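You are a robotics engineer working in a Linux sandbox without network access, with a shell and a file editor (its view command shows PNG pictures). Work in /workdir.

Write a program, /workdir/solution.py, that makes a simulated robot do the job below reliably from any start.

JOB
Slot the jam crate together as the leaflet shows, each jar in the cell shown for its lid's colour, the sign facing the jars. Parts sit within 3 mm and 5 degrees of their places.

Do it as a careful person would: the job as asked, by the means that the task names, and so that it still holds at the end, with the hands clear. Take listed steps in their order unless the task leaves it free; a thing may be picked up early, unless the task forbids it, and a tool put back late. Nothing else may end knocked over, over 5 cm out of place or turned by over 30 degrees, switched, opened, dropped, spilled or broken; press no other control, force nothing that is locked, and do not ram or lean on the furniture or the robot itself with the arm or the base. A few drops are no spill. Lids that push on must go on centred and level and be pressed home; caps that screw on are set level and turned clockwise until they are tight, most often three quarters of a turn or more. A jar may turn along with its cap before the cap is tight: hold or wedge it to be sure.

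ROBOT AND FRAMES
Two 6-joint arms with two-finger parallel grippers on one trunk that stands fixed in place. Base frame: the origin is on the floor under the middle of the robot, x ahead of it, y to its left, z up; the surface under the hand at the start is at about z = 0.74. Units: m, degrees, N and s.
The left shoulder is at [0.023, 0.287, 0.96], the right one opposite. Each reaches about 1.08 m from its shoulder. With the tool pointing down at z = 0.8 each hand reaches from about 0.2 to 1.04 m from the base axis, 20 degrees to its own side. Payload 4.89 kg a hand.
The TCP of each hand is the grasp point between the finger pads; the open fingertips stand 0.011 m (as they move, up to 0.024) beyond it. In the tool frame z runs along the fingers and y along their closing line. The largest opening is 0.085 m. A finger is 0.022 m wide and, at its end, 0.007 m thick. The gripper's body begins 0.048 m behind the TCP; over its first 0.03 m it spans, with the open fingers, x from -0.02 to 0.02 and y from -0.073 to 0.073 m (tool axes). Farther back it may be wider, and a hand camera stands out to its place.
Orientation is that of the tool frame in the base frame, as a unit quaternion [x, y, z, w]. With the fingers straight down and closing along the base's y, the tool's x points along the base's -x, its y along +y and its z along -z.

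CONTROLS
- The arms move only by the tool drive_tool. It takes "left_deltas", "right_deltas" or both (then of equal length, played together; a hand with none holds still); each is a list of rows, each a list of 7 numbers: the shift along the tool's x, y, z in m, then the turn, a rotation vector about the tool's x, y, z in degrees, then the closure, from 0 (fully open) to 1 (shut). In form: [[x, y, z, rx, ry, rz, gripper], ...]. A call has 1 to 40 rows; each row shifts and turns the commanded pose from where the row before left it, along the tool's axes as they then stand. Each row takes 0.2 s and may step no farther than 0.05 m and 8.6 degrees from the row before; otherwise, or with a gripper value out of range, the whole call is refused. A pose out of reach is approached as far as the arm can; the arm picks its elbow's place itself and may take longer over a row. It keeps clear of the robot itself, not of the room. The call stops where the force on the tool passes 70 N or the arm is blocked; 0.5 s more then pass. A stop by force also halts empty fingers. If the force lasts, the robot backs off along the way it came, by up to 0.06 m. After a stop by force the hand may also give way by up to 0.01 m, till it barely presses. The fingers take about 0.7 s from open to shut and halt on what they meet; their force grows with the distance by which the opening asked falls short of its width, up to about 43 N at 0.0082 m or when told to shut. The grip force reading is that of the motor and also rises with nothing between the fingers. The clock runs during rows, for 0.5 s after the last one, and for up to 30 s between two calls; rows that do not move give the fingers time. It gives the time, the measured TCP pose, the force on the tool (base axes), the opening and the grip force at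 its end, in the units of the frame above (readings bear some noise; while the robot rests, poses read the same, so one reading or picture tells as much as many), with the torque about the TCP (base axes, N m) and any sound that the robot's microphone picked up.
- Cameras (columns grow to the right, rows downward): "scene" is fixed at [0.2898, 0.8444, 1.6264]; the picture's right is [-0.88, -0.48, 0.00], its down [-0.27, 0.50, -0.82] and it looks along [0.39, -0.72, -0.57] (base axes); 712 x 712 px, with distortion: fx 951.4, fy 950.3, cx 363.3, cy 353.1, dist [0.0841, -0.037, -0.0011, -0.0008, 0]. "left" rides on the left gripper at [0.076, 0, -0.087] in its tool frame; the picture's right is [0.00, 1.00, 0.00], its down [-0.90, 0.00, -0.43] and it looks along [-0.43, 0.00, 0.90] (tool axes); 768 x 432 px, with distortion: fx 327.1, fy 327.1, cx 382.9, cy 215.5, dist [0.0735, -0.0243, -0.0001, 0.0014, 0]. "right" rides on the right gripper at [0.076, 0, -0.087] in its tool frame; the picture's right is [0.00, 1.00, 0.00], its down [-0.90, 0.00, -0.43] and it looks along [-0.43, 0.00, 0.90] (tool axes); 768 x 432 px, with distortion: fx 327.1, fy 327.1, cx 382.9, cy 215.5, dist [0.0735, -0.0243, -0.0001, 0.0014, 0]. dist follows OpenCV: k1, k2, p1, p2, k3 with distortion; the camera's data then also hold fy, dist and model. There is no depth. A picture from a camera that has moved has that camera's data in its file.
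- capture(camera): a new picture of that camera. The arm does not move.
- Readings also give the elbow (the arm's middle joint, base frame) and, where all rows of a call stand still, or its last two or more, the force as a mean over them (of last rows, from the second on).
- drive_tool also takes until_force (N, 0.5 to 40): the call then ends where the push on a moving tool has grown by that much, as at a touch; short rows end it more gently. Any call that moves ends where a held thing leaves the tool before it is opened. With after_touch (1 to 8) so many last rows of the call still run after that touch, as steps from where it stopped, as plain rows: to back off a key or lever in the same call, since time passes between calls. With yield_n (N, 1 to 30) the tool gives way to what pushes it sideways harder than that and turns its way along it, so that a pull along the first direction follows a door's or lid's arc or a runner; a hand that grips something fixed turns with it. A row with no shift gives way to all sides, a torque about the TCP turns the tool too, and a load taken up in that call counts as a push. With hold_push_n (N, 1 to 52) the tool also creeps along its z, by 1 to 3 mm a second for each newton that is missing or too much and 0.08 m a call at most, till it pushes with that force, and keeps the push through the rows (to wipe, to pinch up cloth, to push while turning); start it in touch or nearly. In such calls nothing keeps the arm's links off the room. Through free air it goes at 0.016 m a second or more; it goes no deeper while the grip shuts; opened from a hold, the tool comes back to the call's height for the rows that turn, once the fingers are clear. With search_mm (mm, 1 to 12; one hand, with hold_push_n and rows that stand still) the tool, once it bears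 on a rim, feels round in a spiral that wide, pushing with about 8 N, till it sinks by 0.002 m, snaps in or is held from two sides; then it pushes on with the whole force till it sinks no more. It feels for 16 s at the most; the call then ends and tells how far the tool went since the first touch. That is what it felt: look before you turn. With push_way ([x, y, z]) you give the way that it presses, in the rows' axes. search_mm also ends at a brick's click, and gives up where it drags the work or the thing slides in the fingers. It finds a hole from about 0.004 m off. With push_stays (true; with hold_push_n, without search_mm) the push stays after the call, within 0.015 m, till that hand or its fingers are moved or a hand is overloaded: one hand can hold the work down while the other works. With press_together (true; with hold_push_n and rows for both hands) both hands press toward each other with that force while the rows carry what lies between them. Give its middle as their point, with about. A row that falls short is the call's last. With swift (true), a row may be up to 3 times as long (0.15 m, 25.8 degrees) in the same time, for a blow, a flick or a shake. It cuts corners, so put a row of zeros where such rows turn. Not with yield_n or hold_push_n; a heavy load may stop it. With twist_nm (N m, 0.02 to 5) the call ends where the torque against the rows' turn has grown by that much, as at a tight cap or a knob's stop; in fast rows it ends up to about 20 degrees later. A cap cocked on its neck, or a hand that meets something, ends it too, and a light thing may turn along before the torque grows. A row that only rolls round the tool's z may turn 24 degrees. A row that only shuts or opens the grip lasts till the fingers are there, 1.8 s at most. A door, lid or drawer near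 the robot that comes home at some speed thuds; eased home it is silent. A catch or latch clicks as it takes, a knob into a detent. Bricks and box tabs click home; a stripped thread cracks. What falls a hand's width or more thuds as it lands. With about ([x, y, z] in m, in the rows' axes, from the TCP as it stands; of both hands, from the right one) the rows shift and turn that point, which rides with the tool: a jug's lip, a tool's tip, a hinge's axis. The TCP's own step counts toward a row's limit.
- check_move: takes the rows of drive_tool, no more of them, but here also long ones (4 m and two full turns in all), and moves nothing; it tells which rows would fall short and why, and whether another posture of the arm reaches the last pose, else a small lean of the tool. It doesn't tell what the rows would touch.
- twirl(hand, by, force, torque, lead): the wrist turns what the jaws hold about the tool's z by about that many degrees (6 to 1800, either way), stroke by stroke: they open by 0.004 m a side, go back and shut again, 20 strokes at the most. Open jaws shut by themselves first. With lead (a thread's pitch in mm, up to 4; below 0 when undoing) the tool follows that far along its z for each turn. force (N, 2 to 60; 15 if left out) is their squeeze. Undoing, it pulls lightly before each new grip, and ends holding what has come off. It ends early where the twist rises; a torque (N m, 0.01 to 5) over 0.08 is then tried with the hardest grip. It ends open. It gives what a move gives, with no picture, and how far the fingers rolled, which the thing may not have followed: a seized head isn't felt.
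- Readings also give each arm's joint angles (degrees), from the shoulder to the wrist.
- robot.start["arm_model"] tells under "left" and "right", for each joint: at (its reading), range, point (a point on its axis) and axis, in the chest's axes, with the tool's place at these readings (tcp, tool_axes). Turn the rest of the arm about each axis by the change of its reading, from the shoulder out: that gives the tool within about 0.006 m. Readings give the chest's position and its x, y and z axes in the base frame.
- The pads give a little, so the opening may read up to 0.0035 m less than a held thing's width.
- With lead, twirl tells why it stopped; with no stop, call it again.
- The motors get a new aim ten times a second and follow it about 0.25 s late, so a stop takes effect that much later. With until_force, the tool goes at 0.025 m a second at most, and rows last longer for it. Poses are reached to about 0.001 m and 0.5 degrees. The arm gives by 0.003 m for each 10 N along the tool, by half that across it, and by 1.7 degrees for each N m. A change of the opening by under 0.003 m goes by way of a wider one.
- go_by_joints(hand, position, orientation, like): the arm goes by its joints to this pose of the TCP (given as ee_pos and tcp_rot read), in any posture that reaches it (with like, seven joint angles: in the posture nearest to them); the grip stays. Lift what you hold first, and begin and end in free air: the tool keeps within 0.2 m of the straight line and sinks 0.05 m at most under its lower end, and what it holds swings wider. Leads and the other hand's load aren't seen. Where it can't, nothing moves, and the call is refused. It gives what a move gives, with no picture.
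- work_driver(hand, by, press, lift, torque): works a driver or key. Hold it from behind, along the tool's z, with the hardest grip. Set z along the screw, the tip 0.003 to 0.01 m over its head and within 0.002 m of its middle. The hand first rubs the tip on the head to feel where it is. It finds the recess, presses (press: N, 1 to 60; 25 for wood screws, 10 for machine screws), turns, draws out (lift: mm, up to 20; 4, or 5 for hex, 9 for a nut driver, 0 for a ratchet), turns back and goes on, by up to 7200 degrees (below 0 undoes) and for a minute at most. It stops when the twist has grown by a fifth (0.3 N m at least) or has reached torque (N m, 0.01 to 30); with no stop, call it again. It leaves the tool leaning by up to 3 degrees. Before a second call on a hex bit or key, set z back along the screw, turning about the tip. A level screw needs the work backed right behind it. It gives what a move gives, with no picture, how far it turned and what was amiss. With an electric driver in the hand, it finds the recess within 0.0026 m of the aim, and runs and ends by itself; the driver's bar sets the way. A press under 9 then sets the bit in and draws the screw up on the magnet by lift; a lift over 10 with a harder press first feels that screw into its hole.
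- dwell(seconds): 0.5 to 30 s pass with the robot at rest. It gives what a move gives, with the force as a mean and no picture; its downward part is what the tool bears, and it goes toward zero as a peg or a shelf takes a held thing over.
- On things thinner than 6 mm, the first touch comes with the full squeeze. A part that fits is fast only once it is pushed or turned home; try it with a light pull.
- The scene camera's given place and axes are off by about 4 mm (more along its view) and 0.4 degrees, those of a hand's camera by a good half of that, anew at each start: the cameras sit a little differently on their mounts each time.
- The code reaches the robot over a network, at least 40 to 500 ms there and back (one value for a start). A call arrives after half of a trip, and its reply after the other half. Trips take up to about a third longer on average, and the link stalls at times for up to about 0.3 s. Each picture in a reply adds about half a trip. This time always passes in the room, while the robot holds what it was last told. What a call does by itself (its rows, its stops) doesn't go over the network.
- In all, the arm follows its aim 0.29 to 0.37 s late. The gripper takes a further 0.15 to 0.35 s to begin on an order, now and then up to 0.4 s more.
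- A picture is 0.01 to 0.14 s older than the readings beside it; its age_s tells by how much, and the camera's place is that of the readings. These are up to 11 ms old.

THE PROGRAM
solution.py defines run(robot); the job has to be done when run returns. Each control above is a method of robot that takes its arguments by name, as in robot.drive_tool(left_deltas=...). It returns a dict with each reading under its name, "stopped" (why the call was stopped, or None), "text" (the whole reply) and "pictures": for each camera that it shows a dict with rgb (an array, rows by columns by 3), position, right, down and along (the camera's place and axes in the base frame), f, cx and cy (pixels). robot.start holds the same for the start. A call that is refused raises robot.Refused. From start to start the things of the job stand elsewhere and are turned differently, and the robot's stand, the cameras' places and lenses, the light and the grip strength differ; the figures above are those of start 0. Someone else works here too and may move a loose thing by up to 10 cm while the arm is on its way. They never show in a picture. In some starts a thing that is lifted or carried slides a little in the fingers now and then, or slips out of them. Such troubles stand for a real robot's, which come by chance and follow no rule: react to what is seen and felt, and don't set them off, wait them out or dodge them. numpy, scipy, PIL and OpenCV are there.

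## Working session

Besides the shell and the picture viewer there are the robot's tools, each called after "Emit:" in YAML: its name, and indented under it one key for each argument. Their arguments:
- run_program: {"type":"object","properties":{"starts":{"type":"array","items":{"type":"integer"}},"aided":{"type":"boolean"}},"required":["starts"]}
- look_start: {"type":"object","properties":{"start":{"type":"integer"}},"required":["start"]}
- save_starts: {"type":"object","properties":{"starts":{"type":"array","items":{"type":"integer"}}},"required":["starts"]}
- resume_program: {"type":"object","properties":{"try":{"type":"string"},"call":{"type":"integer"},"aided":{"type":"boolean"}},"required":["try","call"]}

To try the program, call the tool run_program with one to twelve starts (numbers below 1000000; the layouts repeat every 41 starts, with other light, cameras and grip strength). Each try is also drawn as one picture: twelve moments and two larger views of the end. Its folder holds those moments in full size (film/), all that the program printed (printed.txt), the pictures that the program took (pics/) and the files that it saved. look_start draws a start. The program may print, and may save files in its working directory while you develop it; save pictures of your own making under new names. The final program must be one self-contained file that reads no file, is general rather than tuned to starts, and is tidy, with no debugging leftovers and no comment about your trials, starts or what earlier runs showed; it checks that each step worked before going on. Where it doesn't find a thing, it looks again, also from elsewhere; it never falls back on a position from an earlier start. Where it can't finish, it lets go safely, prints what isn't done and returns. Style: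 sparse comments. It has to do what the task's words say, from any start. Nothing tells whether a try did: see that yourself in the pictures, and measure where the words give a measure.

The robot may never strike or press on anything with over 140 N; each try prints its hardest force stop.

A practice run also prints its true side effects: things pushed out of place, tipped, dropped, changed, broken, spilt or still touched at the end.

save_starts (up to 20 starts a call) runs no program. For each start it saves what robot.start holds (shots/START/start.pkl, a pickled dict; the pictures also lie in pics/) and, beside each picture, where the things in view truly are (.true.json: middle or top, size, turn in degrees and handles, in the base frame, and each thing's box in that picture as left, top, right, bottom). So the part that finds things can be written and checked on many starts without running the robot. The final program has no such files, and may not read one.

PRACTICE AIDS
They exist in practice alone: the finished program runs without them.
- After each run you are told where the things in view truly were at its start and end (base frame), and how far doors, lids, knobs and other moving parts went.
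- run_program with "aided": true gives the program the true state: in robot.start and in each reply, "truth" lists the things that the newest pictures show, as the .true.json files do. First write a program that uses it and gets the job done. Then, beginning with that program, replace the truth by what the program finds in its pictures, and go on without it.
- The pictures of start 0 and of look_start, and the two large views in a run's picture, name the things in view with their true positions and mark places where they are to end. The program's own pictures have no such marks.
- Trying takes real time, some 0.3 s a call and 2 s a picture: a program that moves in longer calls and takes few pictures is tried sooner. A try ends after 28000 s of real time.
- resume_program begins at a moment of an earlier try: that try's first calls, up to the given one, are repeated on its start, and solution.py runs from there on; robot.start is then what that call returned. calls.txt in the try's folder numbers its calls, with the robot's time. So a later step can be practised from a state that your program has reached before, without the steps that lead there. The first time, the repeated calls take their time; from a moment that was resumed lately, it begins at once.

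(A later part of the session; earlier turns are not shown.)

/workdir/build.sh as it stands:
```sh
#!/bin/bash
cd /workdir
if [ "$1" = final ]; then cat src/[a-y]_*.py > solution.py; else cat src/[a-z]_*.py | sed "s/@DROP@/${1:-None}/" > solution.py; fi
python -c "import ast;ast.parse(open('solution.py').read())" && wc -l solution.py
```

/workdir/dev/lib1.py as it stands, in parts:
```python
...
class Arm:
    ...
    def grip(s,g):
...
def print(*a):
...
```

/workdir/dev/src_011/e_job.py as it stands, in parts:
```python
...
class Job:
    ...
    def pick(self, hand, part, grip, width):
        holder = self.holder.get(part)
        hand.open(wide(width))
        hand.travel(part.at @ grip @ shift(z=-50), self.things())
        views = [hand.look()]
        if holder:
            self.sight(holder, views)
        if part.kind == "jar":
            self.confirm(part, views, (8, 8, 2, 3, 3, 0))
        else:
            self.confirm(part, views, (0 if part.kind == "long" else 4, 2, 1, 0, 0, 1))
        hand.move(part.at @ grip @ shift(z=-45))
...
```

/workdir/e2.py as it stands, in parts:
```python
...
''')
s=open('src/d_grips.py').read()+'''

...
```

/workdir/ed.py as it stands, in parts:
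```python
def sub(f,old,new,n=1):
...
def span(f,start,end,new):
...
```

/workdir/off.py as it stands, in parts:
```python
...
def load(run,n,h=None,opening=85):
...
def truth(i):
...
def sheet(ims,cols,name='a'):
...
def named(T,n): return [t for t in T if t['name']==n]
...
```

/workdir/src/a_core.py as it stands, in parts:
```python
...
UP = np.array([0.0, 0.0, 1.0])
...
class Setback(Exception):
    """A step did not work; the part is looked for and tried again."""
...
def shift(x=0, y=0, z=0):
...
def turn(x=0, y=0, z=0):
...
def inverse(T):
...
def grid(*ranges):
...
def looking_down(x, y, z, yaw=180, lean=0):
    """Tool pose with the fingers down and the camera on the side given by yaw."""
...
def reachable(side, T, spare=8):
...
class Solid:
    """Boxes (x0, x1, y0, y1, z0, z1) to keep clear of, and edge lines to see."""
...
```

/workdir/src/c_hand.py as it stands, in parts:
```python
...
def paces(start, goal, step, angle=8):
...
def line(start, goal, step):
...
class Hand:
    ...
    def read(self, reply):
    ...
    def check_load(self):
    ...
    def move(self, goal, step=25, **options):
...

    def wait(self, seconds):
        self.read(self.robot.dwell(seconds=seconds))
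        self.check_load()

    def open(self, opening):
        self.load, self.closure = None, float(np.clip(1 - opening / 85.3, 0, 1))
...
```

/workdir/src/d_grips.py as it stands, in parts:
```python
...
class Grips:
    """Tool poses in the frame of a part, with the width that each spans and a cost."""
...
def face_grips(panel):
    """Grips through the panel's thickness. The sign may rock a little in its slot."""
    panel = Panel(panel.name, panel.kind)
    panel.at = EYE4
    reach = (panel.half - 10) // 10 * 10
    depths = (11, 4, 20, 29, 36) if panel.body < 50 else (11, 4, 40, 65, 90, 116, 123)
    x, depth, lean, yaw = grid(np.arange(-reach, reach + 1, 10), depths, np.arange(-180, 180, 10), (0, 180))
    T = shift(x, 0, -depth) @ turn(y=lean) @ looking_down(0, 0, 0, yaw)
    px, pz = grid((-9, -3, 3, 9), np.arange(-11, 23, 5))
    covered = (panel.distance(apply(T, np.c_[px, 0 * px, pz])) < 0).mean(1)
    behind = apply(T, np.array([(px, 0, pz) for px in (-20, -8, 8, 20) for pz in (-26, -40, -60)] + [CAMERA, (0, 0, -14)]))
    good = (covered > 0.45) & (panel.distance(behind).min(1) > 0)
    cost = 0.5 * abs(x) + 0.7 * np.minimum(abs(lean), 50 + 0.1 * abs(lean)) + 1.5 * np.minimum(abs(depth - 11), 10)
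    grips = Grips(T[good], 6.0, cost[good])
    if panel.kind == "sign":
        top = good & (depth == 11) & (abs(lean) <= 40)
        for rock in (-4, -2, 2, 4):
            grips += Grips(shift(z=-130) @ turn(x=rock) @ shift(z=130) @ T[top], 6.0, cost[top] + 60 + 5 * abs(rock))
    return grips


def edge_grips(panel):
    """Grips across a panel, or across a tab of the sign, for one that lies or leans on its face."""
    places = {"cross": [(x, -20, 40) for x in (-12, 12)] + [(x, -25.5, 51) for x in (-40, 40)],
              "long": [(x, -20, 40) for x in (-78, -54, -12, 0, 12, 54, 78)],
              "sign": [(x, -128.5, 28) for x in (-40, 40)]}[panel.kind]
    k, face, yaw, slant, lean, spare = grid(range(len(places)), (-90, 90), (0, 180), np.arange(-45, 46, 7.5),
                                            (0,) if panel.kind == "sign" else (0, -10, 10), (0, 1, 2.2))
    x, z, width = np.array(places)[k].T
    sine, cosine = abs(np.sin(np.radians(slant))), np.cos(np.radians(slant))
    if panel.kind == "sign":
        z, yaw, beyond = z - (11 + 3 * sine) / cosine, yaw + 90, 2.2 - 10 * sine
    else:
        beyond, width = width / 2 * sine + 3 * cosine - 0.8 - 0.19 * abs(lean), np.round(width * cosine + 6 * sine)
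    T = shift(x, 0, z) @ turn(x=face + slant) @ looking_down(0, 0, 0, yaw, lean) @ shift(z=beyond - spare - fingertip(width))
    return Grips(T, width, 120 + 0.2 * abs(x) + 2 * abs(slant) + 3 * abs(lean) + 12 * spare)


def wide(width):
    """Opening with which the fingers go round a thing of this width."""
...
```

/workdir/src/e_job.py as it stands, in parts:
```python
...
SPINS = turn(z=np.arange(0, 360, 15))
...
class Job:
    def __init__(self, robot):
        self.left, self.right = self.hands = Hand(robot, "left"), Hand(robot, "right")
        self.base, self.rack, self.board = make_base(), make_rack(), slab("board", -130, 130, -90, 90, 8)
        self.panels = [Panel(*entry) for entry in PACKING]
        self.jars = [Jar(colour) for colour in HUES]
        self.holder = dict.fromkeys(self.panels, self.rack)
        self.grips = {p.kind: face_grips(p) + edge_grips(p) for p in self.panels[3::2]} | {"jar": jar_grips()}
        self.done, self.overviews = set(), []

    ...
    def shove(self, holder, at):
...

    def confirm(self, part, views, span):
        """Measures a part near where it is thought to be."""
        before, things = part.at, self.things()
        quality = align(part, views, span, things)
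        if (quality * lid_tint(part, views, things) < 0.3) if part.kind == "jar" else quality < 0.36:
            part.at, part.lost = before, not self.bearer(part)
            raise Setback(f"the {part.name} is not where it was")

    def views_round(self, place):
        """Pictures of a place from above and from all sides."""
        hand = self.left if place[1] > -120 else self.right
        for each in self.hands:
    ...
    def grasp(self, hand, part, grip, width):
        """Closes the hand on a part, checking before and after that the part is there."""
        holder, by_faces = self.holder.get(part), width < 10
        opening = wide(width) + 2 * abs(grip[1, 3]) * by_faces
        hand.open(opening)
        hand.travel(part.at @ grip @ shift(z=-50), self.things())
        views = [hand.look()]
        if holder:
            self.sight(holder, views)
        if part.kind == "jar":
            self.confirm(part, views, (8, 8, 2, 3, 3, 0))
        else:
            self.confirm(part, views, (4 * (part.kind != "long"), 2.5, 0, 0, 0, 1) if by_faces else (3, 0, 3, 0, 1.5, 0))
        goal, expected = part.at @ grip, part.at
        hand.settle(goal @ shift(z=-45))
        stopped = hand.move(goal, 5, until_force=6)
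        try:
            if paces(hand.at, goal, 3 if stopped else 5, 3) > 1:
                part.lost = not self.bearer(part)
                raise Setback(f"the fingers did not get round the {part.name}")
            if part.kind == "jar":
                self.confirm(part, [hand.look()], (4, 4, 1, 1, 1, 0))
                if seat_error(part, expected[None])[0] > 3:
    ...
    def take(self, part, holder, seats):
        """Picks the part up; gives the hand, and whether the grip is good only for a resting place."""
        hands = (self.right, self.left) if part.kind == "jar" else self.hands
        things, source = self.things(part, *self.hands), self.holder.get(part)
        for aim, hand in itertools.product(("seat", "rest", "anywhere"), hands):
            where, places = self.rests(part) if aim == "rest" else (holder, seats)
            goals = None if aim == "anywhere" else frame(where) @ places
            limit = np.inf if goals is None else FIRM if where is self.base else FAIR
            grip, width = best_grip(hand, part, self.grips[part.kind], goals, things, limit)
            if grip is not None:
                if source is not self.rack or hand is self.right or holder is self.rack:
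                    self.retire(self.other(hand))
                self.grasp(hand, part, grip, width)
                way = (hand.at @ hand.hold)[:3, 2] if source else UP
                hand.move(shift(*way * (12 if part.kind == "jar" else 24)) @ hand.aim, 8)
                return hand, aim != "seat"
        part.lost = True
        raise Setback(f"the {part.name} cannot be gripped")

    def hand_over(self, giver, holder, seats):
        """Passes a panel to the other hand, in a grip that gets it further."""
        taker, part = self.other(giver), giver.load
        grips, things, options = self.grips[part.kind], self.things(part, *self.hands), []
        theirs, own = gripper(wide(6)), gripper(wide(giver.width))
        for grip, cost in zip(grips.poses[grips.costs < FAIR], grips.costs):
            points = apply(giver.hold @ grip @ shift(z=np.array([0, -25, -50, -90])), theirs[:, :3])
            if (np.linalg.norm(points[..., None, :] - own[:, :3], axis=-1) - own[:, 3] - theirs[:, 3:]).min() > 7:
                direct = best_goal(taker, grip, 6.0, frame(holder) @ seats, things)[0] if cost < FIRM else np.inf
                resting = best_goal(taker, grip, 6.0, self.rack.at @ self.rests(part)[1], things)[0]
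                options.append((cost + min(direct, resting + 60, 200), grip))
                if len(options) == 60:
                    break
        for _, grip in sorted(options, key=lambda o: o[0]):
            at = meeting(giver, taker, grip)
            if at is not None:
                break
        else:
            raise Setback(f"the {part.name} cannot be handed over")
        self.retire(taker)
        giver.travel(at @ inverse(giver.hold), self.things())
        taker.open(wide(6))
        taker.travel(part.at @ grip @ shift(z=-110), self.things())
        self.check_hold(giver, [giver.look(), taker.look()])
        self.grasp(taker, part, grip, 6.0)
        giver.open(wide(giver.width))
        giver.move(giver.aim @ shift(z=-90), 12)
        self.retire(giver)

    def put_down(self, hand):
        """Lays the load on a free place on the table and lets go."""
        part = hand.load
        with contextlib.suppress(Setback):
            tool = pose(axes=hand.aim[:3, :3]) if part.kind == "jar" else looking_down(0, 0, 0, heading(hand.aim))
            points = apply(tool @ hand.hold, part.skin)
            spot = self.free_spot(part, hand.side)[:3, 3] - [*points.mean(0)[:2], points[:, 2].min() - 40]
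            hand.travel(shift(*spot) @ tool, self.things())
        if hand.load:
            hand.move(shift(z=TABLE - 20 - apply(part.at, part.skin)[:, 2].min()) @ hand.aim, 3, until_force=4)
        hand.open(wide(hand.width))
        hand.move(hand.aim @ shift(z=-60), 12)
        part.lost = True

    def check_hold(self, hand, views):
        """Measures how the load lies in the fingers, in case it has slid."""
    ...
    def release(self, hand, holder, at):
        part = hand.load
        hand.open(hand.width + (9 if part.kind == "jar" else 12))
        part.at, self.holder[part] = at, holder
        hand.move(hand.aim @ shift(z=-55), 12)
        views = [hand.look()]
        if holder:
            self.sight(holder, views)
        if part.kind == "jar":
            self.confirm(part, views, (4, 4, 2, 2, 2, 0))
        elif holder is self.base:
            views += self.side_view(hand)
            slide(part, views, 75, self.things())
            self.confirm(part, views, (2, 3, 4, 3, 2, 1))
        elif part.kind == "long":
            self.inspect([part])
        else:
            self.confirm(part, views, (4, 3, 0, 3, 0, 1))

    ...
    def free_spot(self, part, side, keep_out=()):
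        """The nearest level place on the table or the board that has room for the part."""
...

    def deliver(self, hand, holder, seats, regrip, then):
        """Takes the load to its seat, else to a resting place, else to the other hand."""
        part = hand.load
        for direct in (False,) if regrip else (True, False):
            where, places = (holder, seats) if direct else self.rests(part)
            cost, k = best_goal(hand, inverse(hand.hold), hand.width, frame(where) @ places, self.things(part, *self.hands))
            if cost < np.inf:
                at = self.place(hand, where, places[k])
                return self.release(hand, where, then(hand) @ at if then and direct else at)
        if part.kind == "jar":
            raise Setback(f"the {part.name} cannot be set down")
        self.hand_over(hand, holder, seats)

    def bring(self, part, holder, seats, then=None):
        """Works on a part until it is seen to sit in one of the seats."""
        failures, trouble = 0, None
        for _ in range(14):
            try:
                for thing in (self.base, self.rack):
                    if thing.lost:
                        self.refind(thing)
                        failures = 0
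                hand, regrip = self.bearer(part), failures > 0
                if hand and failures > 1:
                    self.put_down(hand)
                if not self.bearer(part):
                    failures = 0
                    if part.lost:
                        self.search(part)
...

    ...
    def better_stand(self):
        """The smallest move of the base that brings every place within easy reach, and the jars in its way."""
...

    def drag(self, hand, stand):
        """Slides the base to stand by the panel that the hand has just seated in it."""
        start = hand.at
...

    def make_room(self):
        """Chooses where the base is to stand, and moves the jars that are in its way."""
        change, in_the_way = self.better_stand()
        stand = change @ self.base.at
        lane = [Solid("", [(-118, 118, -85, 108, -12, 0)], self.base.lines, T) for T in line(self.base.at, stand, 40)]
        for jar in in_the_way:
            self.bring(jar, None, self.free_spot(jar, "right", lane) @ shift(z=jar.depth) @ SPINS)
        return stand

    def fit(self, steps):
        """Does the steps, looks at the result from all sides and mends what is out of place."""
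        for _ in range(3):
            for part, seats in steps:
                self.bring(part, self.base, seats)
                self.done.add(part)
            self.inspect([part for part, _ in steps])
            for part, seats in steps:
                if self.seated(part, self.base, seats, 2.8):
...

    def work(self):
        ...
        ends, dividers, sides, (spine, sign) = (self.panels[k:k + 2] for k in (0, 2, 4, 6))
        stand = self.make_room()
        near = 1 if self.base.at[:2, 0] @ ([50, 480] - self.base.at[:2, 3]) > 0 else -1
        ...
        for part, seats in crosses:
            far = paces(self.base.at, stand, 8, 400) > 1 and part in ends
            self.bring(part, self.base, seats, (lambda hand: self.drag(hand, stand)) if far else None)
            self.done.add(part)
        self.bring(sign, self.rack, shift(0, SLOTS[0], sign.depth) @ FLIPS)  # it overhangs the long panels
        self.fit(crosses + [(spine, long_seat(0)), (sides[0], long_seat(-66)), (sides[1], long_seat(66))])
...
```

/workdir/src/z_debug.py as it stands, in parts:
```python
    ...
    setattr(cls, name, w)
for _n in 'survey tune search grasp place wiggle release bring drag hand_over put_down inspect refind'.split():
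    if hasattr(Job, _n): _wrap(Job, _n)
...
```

View /workdir/view/a.png

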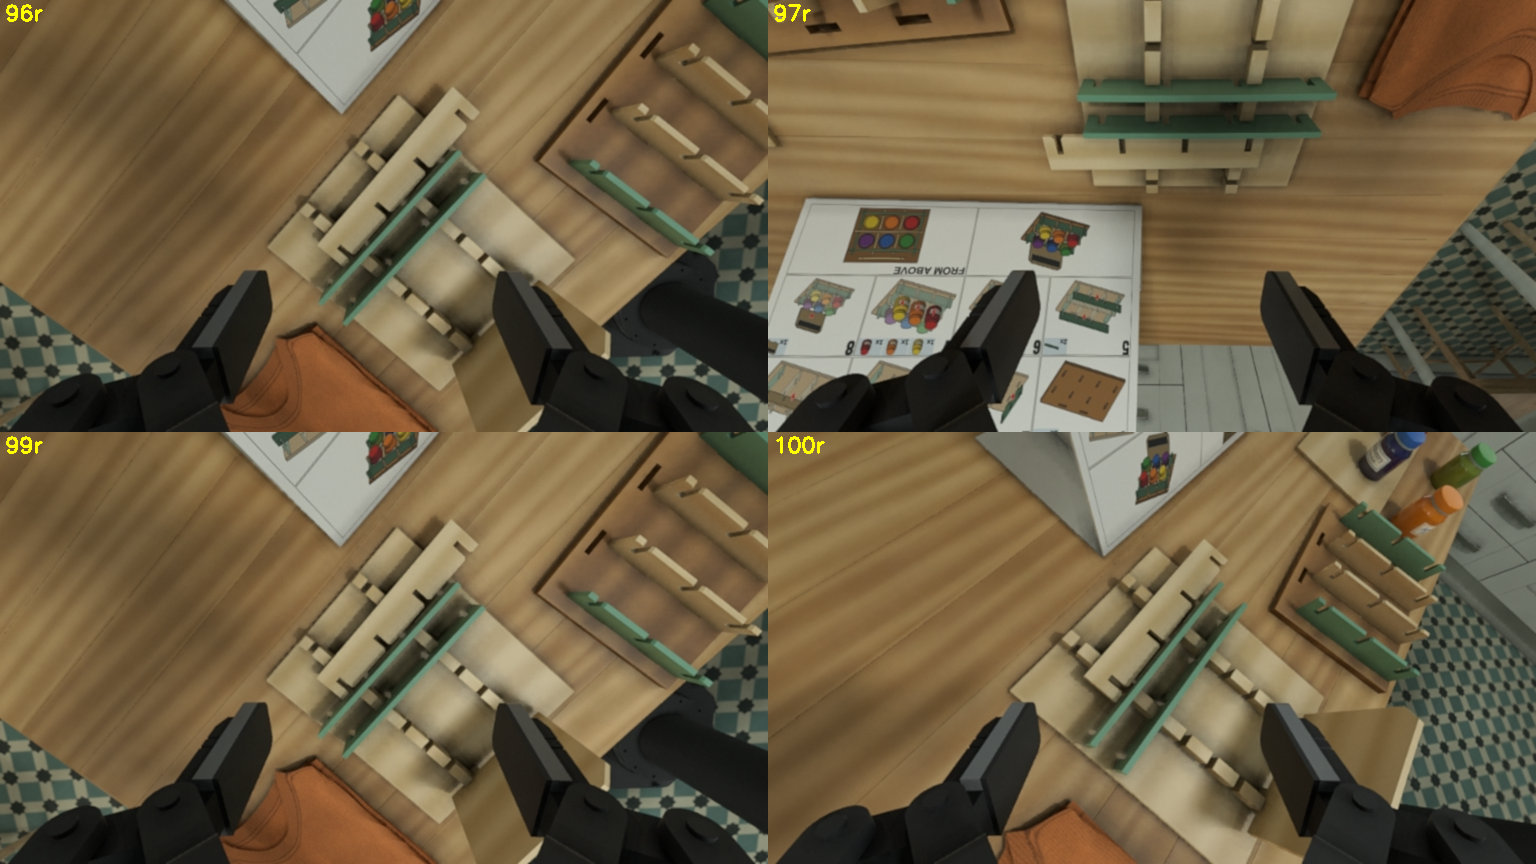

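```bash
cd /workdir; cat > t13.py <<'E'
from off import *
import collections
names=collections.Counter()
for i in range(41):
    T=truth(i)
    for t in T: names[t['name']]+=1
    s=named(T,'crate sign')[0]; b=named(T,'jam crate base')[0]
    l=[t for t in T if 'leaf' in t['name'] or 'card' in t['name'] or 'instr' in t['name']]
    print(i,'sign',s['centre'][:2],'base',b['centre'][:2],b['yaw'],[(t['centre'],t.get('size'),t.get('yaw')) for t in l])
print(names)
print(l)
E
python t13.py | cut -c1-900
```

```text
0 sign [0.926, 0.2] base [0.701, -0.083] 111.0 []
1 sign [0.927, 0.399] base [0.849, 0.079] -91.0 []
2 sign [0.926, 0.4] base [0.823, 0.126] -92.0 []
3 sign [0.976, 0.35] base [0.747, 0.018] -4.0 []
4 sign [0.926, 0.25] base [0.846, -0.02] -101.0 []
5 sign [0.926, 0.3] base [0.825, 0.013] 74.0 []
6 sign [0.926, 0.25] base [0.785, -0.045] -108.0 []
7 sign [0.926, 0.35] base [0.815, 0.052] -93.0 []
8 sign [0.976, 0.3] base [0.883, 0.015] -89.0 []
9 sign [0.976, 0.3] base [0.74, 0.002] -84.0 []
10 sign [0.916, 0.276] base [0.847, 0.002] -90.0 []
11 sign [0.926, 0.25] base [0.849, -0.02] -99.0 []
12 sign [0.926, 0.2] base [0.744, -0.078] -151.0 []
13 sign [0.977, 0.23] base [0.896, -0.064] -83.0 []
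14 sign [0.976, 0.4] base [0.888, 0.149] 175.0 []
15 sign [0.926, 0.25] base [0.813, -0.007] -89.0 []
16 sign [0.926, 0.4] base [0.818, 0.129] -98.0 []
17 sign [0.926, 0.25] base [0.825, -0.051] -99.0 []
18 sign [0.925, 0.185] base [0.834, -0.078] -91.0 []
19 sign [0.926, 0.35] base [0.717, 0.06] 6.0 []
20 sign [0.926, 0.306] base [0.819, 0.01] -88.0 []
21 sign [0.976, 0.25] base [0.741, -0.013] -98.0 []
22 sign [0.926, 0.3] base [0.751, 0.013] -32.0 []
23 sign [0.926, 0.4] base [0.816, 0.11] -90.0 []
24 sign [0.918, 0.279] base [0.753, 0.006] 4.0 []
25 sign [0.926, 0.3] base [0.813, -0.01] 0.0 []
26 sign [0.976, 0.35] base [0.878, 0.072] 81.0 []
27 sign [0.926, 0.3] base [0.822, 0.034] 96.0 []
28 sign [0.927, 0.304] base [0.826, -0.001] -80.0 []
29 sign [0.925, 0.365] base [0.683, 0.075] 84.0 []
30 sign [0.926, 0.4] base [0.846, 0.095] -84.0 []
31 sign [0.926, 0.3] base [0.828, -0.009] -79.0 []
32 sign [0.926, 0.35] base [0.824, 0.072] -93.0 []
33 sign [0.926, 0.4] base [0.832, 0.093] -89.0 []
34 sign [0.926, 0.4] base [0.738, 0.108] 48.0 []
35 sign [0.977, 0.392] base [0.829, 0.123] -10.0 []
36 sign [0.976, 0.3] base [0.785, 0.012] 3.0 []
37 sign [0.926, 0.2] base [0.808, -0.095] -95.0 []
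38 sign [0.926, 0.3] base [0.765, 0.062] 179.0 []
39 sign [0.976, 0.2] base [0.881, -0.094] -84.0 []
40 sign [0.976, 0.35] base [0.772, 0.068] 100.0 []
Counter({'crate end': 82, 'short divider': 82, 'crate side': 82, 'jam crate base': 41, 'long divider': 41, 'crate sign': 41, 'strawberry taster jar': 41, 'lemon curd taster jar': 41, 'bilberry taster jar': 41, 'damson taster jar': 41, 'gooseberry taster jar': 40, 'apricot taster jar': 40, 'crate panel stand': 23, 'taster jar board': 19})
[]
```

```bash
cd /workdir; cat > t14.py <<'E'
from off import *
from PIL import Image
ims=[cv2.resize(np.array(Image.open(f'shots/{i}/pics/000_scene.png').convert('RGB')),(400,400),interpolation=cv2.INTER_AREA) for i in (0,1,3,5,8,9,13,14,18,26,29,39)]
sheet(ims,4)
E
python t14.py
```

```text
(no output)
```

View /workdir/view/a.png

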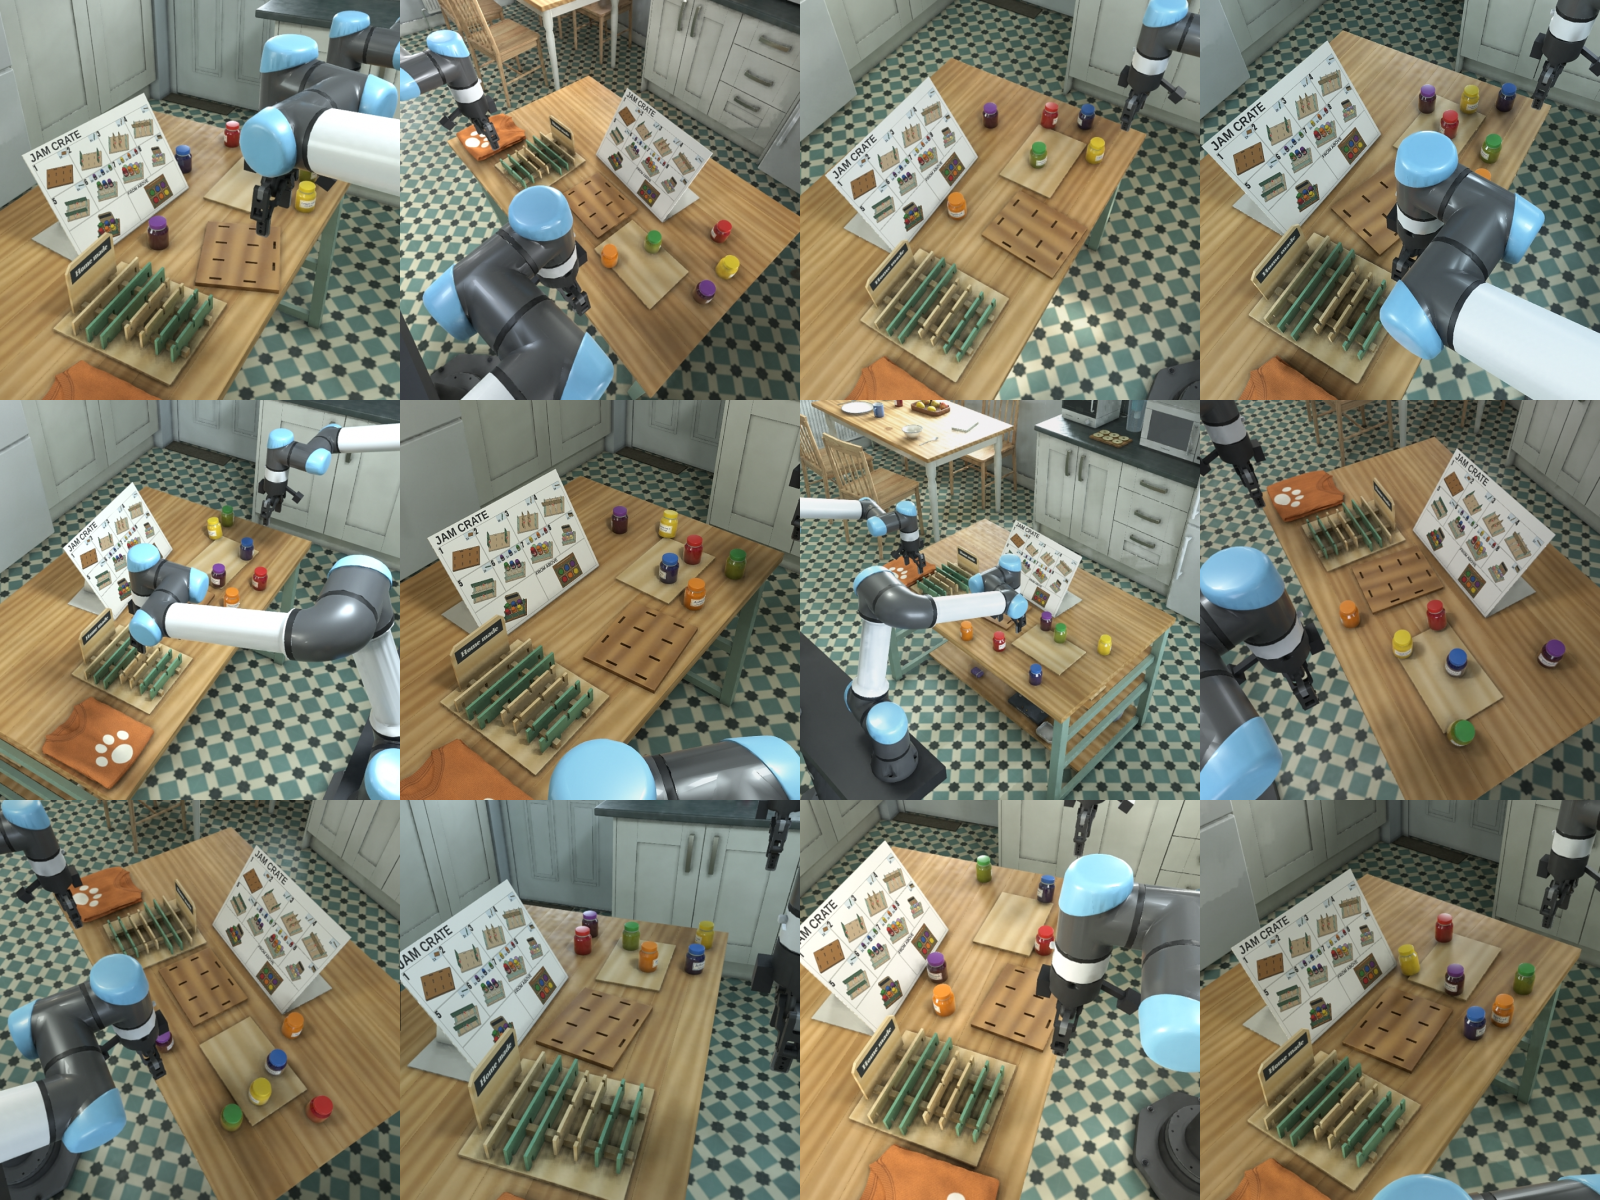

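```bash
cd /workdir; cp -r src dev/src_012; cat > e3.py <<'E'
from ed import *
g='src/d_grips.py'; j='src/e_job.py'
sub(g,'''    """Grips through the panel's thickness. The sign may rock a little in its slot."""''','''    """Grips through the panel's thickness."""''')
sub(g,'''    grips = Grips(T[good], 6.0, cost[good])
    if panel.kind == "sign":
        top = good & (depth == 11) & (abs(lean) <= 40)
        for rock in (-4, -2, 2, 4):
            grips += Grips(shift(z=-130) @ turn(x=rock) @ shift(z=130) @ T[top], 6.0, cost[top] + 60 + 5 * abs(rock))
    return grips
''','''    return Grips(T[good], 6.0, cost[good])
''')
sub(g,'''[(x, -20, 40) for x in (-12, 12)] + [(x, -25.5, 51) for x in (-40, 40)]''','''[(x, -20, 40) for x in (-70, -12, 12, 70)] + [(x, -25.5, 51) for x in (-40, 40)]''')
sub(g,'''(-78, -54, -12, 0, 12, 54, 78)''','''(-103, -78, -54, -12, 0, 12, 54, 78, 103)''')
sub(g,'''120 + 0.2 * abs(x) +''','''120 + 0.2 * abs(x) + np.maximum(abs(x) - 60, 0) +''')
sub(j,'''        self.done, self.overviews = set(), []''','''        self.done, self.overviews, self.stands = set(), [], {}''')
sub(j,'''        holder, by_faces = self.holder.get(part), width < 10
        opening = wide(width) + 2 * abs(grip[1, 3]) * by_faces
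        hand.open(opening)
''','''        holder, by_faces = self.holder.get(part), width < 10
        hand.open(wide(width))
''')
sub(j,'''        else:
            self.confirm(part, views, (4 * (part.kind != "long"), 2.5, 0, 0, 0, 1) if by_faces else (3, 0, 3, 0, 1.5, 0))
''','''        elif by_faces:
            self.confirm(part, views, (4 * (part.kind != "long"), 2.5, 0, 0, 0, 1), slotted=bool(holder))
        else:
            self.confirm(part, views, (3, 0, 3, 0, 1.5, 0))
''')
sub(j,'''                hand.open(opening)
''','''                hand.open(wide(width))
''')
sub(j,'''    def confirm(self, part, views, span):
        """Measures a part near where it is thought to be."""''','''    def confirm(self, part, views, span, slotted=False):
        """Measures a part near where it is thought to be; one in a slot can only shift along it."""''')
sub(j,'''            raise Setback(f"the {part.name} is not where it was")

    def views_round''','''            raise Setback(f"the {part.name} is not where it was")
        if slotted:
            part.at = before @ shift((inverse(before) @ part.at)[0, 3])

    def views_round''')
sub(j,'''            self.confirm(part, views, (4, 3, 0, 3, 0, 1))''','''            self.confirm(part, views, (4, 3, 0, 0, 0, 1), slotted=True)''')
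sub(j,'''                way = (hand.at @ hand.hold)[:3, 2] if source else UP
                hand.move(shift(*way * (12 if part.kind == "jar" else 24)) @ hand.aim, 8)
                return hand, aim != "seat"
''','''                if source is self.rack:
                    self.drag(hand, source)
                self.lift(hand, 8 if source is self.base or part.kind == "jar" else 3)
                return hand, aim != "seat"
''')
sub(j,'''    def hand_over(self''','''    def lift(self, hand, pull):
        """Draws the load up with at most pull newtons, rocking it where it jams."""
        part, start = hand.load, hand.aim
        foot, rise = hand.at @ hand.hold @ shift(z=9 - part.depth), shift(z=12 if part.kind == "jar" else 24)
        for rock in (0, 2.5, -2.5):
            if rock:
                hand.move(foot @ turn(x=rock) @ inverse(foot) @ start, 8)
            if not hand.move(rise @ hand.aim, 4, until_force=pull):
                return
        hand.move(start, 8)
        self.let_go(hand)
        raise Setback(f"the {part.name} is stuck")

    def let_go(self, hand):
        hand.load.lost = True
        hand.open(wide(hand.width))
        hand.move(hand.aim @ shift(z=-60), 12)

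    def drag(self, hand, holder):
        """Slides a holder to the stand chosen for it, by the panel that the hand holds in it."""
        start, way = hand.at, (self.stands.get(holder, holder.at) - holder.at)[:3, 3]
        if np.linalg.norm(way) > 8:
            hand.move(shift(*way) @ hand.aim, 5, until_force=20)
        change = shift(*(hand.at - start)[:2, 3])
        self.shove(holder, change @ holder.at)
        return change

    def hand_over(self''')
sub(j,'''        hand.open(wide(hand.width))
        hand.move(hand.aim @ shift(z=-60), 12)
        part.lost = True

    def check_hold''','''        self.let_go(hand)

    def check_hold''')
sub(j,'''def deliver(self, hand, holder, seats, regrip, then):''','''def deliver(self, hand, holder, seats, regrip):''')
sub(j,'''                return self.release(hand, where, then(hand) @ at if then and direct else at)''','''                if where is self.base and part.kind == "cross":
                    at = self.drag(hand, where) @ at
                return self.release(hand, where, at)''')
sub(j,'''def bring(self, part, holder, seats, then=None):''','''def bring(self, part, holder, seats):''')
sub(j,'''seats, regrip, then)''','''seats, regrip)''')
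span(j,'''    def drag(self, hand, stand):''','''    def fit(self''','''    def make_room(self):
        """Chooses where the rack and the base are to stand, and moves the jars that are in the way."""
        lean, yaw = grid(np.arange(-40, 41, 10), (0, 180))
        sign_tools = self.panels[-1].at @ looking_down(0, 0, 14, yaw, lean)
        pull = next((x for x in (0, -15, -25) if reachable("left", shift(x) @ sign_tools, 12).any()), -32)
        if pull:
            self.stands[self.rack] = shift(pull) @ self.rack.at
        change, in_the_way = self.better_stand()
        self.stands[self.base] = change @ self.base.at
        lane = [Solid("", [(-118, 118, -85, 108, -12, 0)], self.base.lines, T)
                for T in line(self.base.at, self.stands[self.base], 40)]
        for jar in in_the_way:
            self.bring(jar, None, self.free_spot(jar, "right", lane) @ shift(z=jar.depth) @ SPINS)

''')
sub(j,'''        stand = self.make_room()''','''        self.make_room()''')
sub(j,'''            far = paces(self.base.at, stand, 8, 400) > 1 and part in ends
            self.bring(part, self.base, seats, (lambda hand: self.drag(hand, stand)) if far else None)
            self.done.add(part)
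''','''            self.bring(part, self.base, seats)
            self.done.add(part)
        self.stands.pop(self.base)
''')
sub('src/c_hand.py','''    def wait(self, seconds):
        self.read(self.robot.dwell(seconds=seconds))
        self.check_load()

''','')
sub('src/z_debug.py',"bring drag hand_over","bring lift hand_over")
E
python e3.py; cat ed.py; grep -n "\.wait\|\.force" src/*.py; ./build.sh; sed -n '/def better_stand/,/def fit/p' src/e_job.py | tail -30
```

```text
def sub(f,old,new,n=1):
    p='/workdir/src/'+f+'.py'; s=open(p).read()
    assert s.count(old)>=1,(f,old[:60]); assert n==0 or s.count(old)==n,(s.count(old),old[:60])
    open(p,'w').write(s.replace(old,new))
def span(f,start,end,new):
    p='/workdir/src/'+f+'.py'; s=open(p).read(); a=s.index(start); b=s.index(end,a+1) if end else len(s)
    open(p,'w').write(s[:a]+new+s[b:])
src/c_hand.py:43:        self.force = np.array(reply[self.side + "_contact_force"])
1752 solution.py
        fixed = [t for t in (self.rack, self.board) if t.at is not None]
        least = [min(t.distance(rim).min() - 1, 20) for t in fixed]
        options = []
        for dx, dy in zip(*grid(np.arange(0, -201, -10), np.arange(-80, 81, 10))):
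            at = shift(dx, dy) @ self.base.at
            if reachable("left", at @ panel_tools, 12).any(1).all() and reachable("right", at @ jar_tools, 12).any(1).all():
                swept = np.concatenate([rim + [dx * s, dy * s, 0] for s in np.linspace(0, 1, 6)])
                if all(t.distance(swept).min() >= gap for t, gap in zip(fixed, least)):
                    jars = [j for j in self.jars if (dx or dy) and not j.lost and j.distance(swept + 10 * UP).min() < 25]
                    options.append((np.hypot(dx, dy) + 70 * len(jars), shift(dx, dy), jars))
        return min(options, key=lambda o: o[0])[1:] if options else (EYE4, [])

    def drag(self, hand, stand):
        """Slides the base to stand by the panel that the hand has just seated in it."""
        start = hand.at
        hand.move(shift(*(stand - self.base.at)[:3, 3]) @ hand.aim, 5, until_force=20)
        change = shift(*(hand.at - start)[:2, 3])
        self.shove(self.base, change @ self.base.at)
        return change

    def make_room(self):
        """Chooses where the base is to stand, and moves the jars that are in its way."""
        change, in_the_way = self.better_stand()
        stand = change @ self.base.at
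        lane = [Solid("", [(-118, 118, -85, 108, -12, 0)], self.base.lines, T) for T in line(self.base.at, stand, 40)]
        for jar in in_the_way:
            self.bring(jar, None, self.free_spot(jar, "right", lane) @ shift(z=jar.depth) @ SPINS)
        return stand

    def fit(self, steps):Traceback (most recent call last):
  File "/workdir/e3.py", line 3, in <module>
    sub(g,'''    """Grips through the panel's thickness. The sign may rock a little in its slot."""''','''    """Grips through the panel's thickness."""''')
    ~~~^^^^^^^^^^^^^^^^^^^^^^^^^^^^^^^^^^^^^^^^^^^^^^^^^^^^^^^^^^^^^^^^^^^^^^^^^^^^^^^^^^^^^^^^^^^^^^^^^^^^^^^^^^^^^^^^^^^^^^^^^^^^^^^^^^^^^^^^^^^^^^^^^^^^^
  File "/workdir/ed.py", line 2, in sub
    p='/workdir/src/'+f+'.py'; s=open(p).read()
                                 ~~~~^^^
FileNotFoundError: [Errno 2] No such file or directory: '/workdir/src/src/d_grips.py.py'
```

```bash
cd /workdir; sed -i "s#^g='src/d_grips.py'; j='src/e_job.py'#g='d_grips'; j='e_job'#; s#'src/c_hand.py'#'c_hand'#; s#'src/z_debug.py'#'z_debug'#" e3.py; python e3.py; python - <<'E'
import sys; sys.path.insert(0,'/workdir')
from ed import *
sub('c_hand','''        self.force = np.array(reply[self.side + "_contact_force"])\n''','')
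E
./build.sh; cat lg.sh
```

```text
1770 solution.py
#!/bin/bash
# short log: only the recovery events
for d in /workdir/runs/$1*; do echo "== $(basename $d)"; grep -E "SETBACK|FORCED|locate|truth|hand_over|put_down|refind|wiggle|REFUSED|Error|END" $d/log.txt | grep -v "SETBACK forced" | sed -E 's/ +/ /g; s/\[v([0-9]+),[v0-9,]*\]/v\1../' | uniq -f2 -c | cut -c6-150 | head -${2:-40}; done
```

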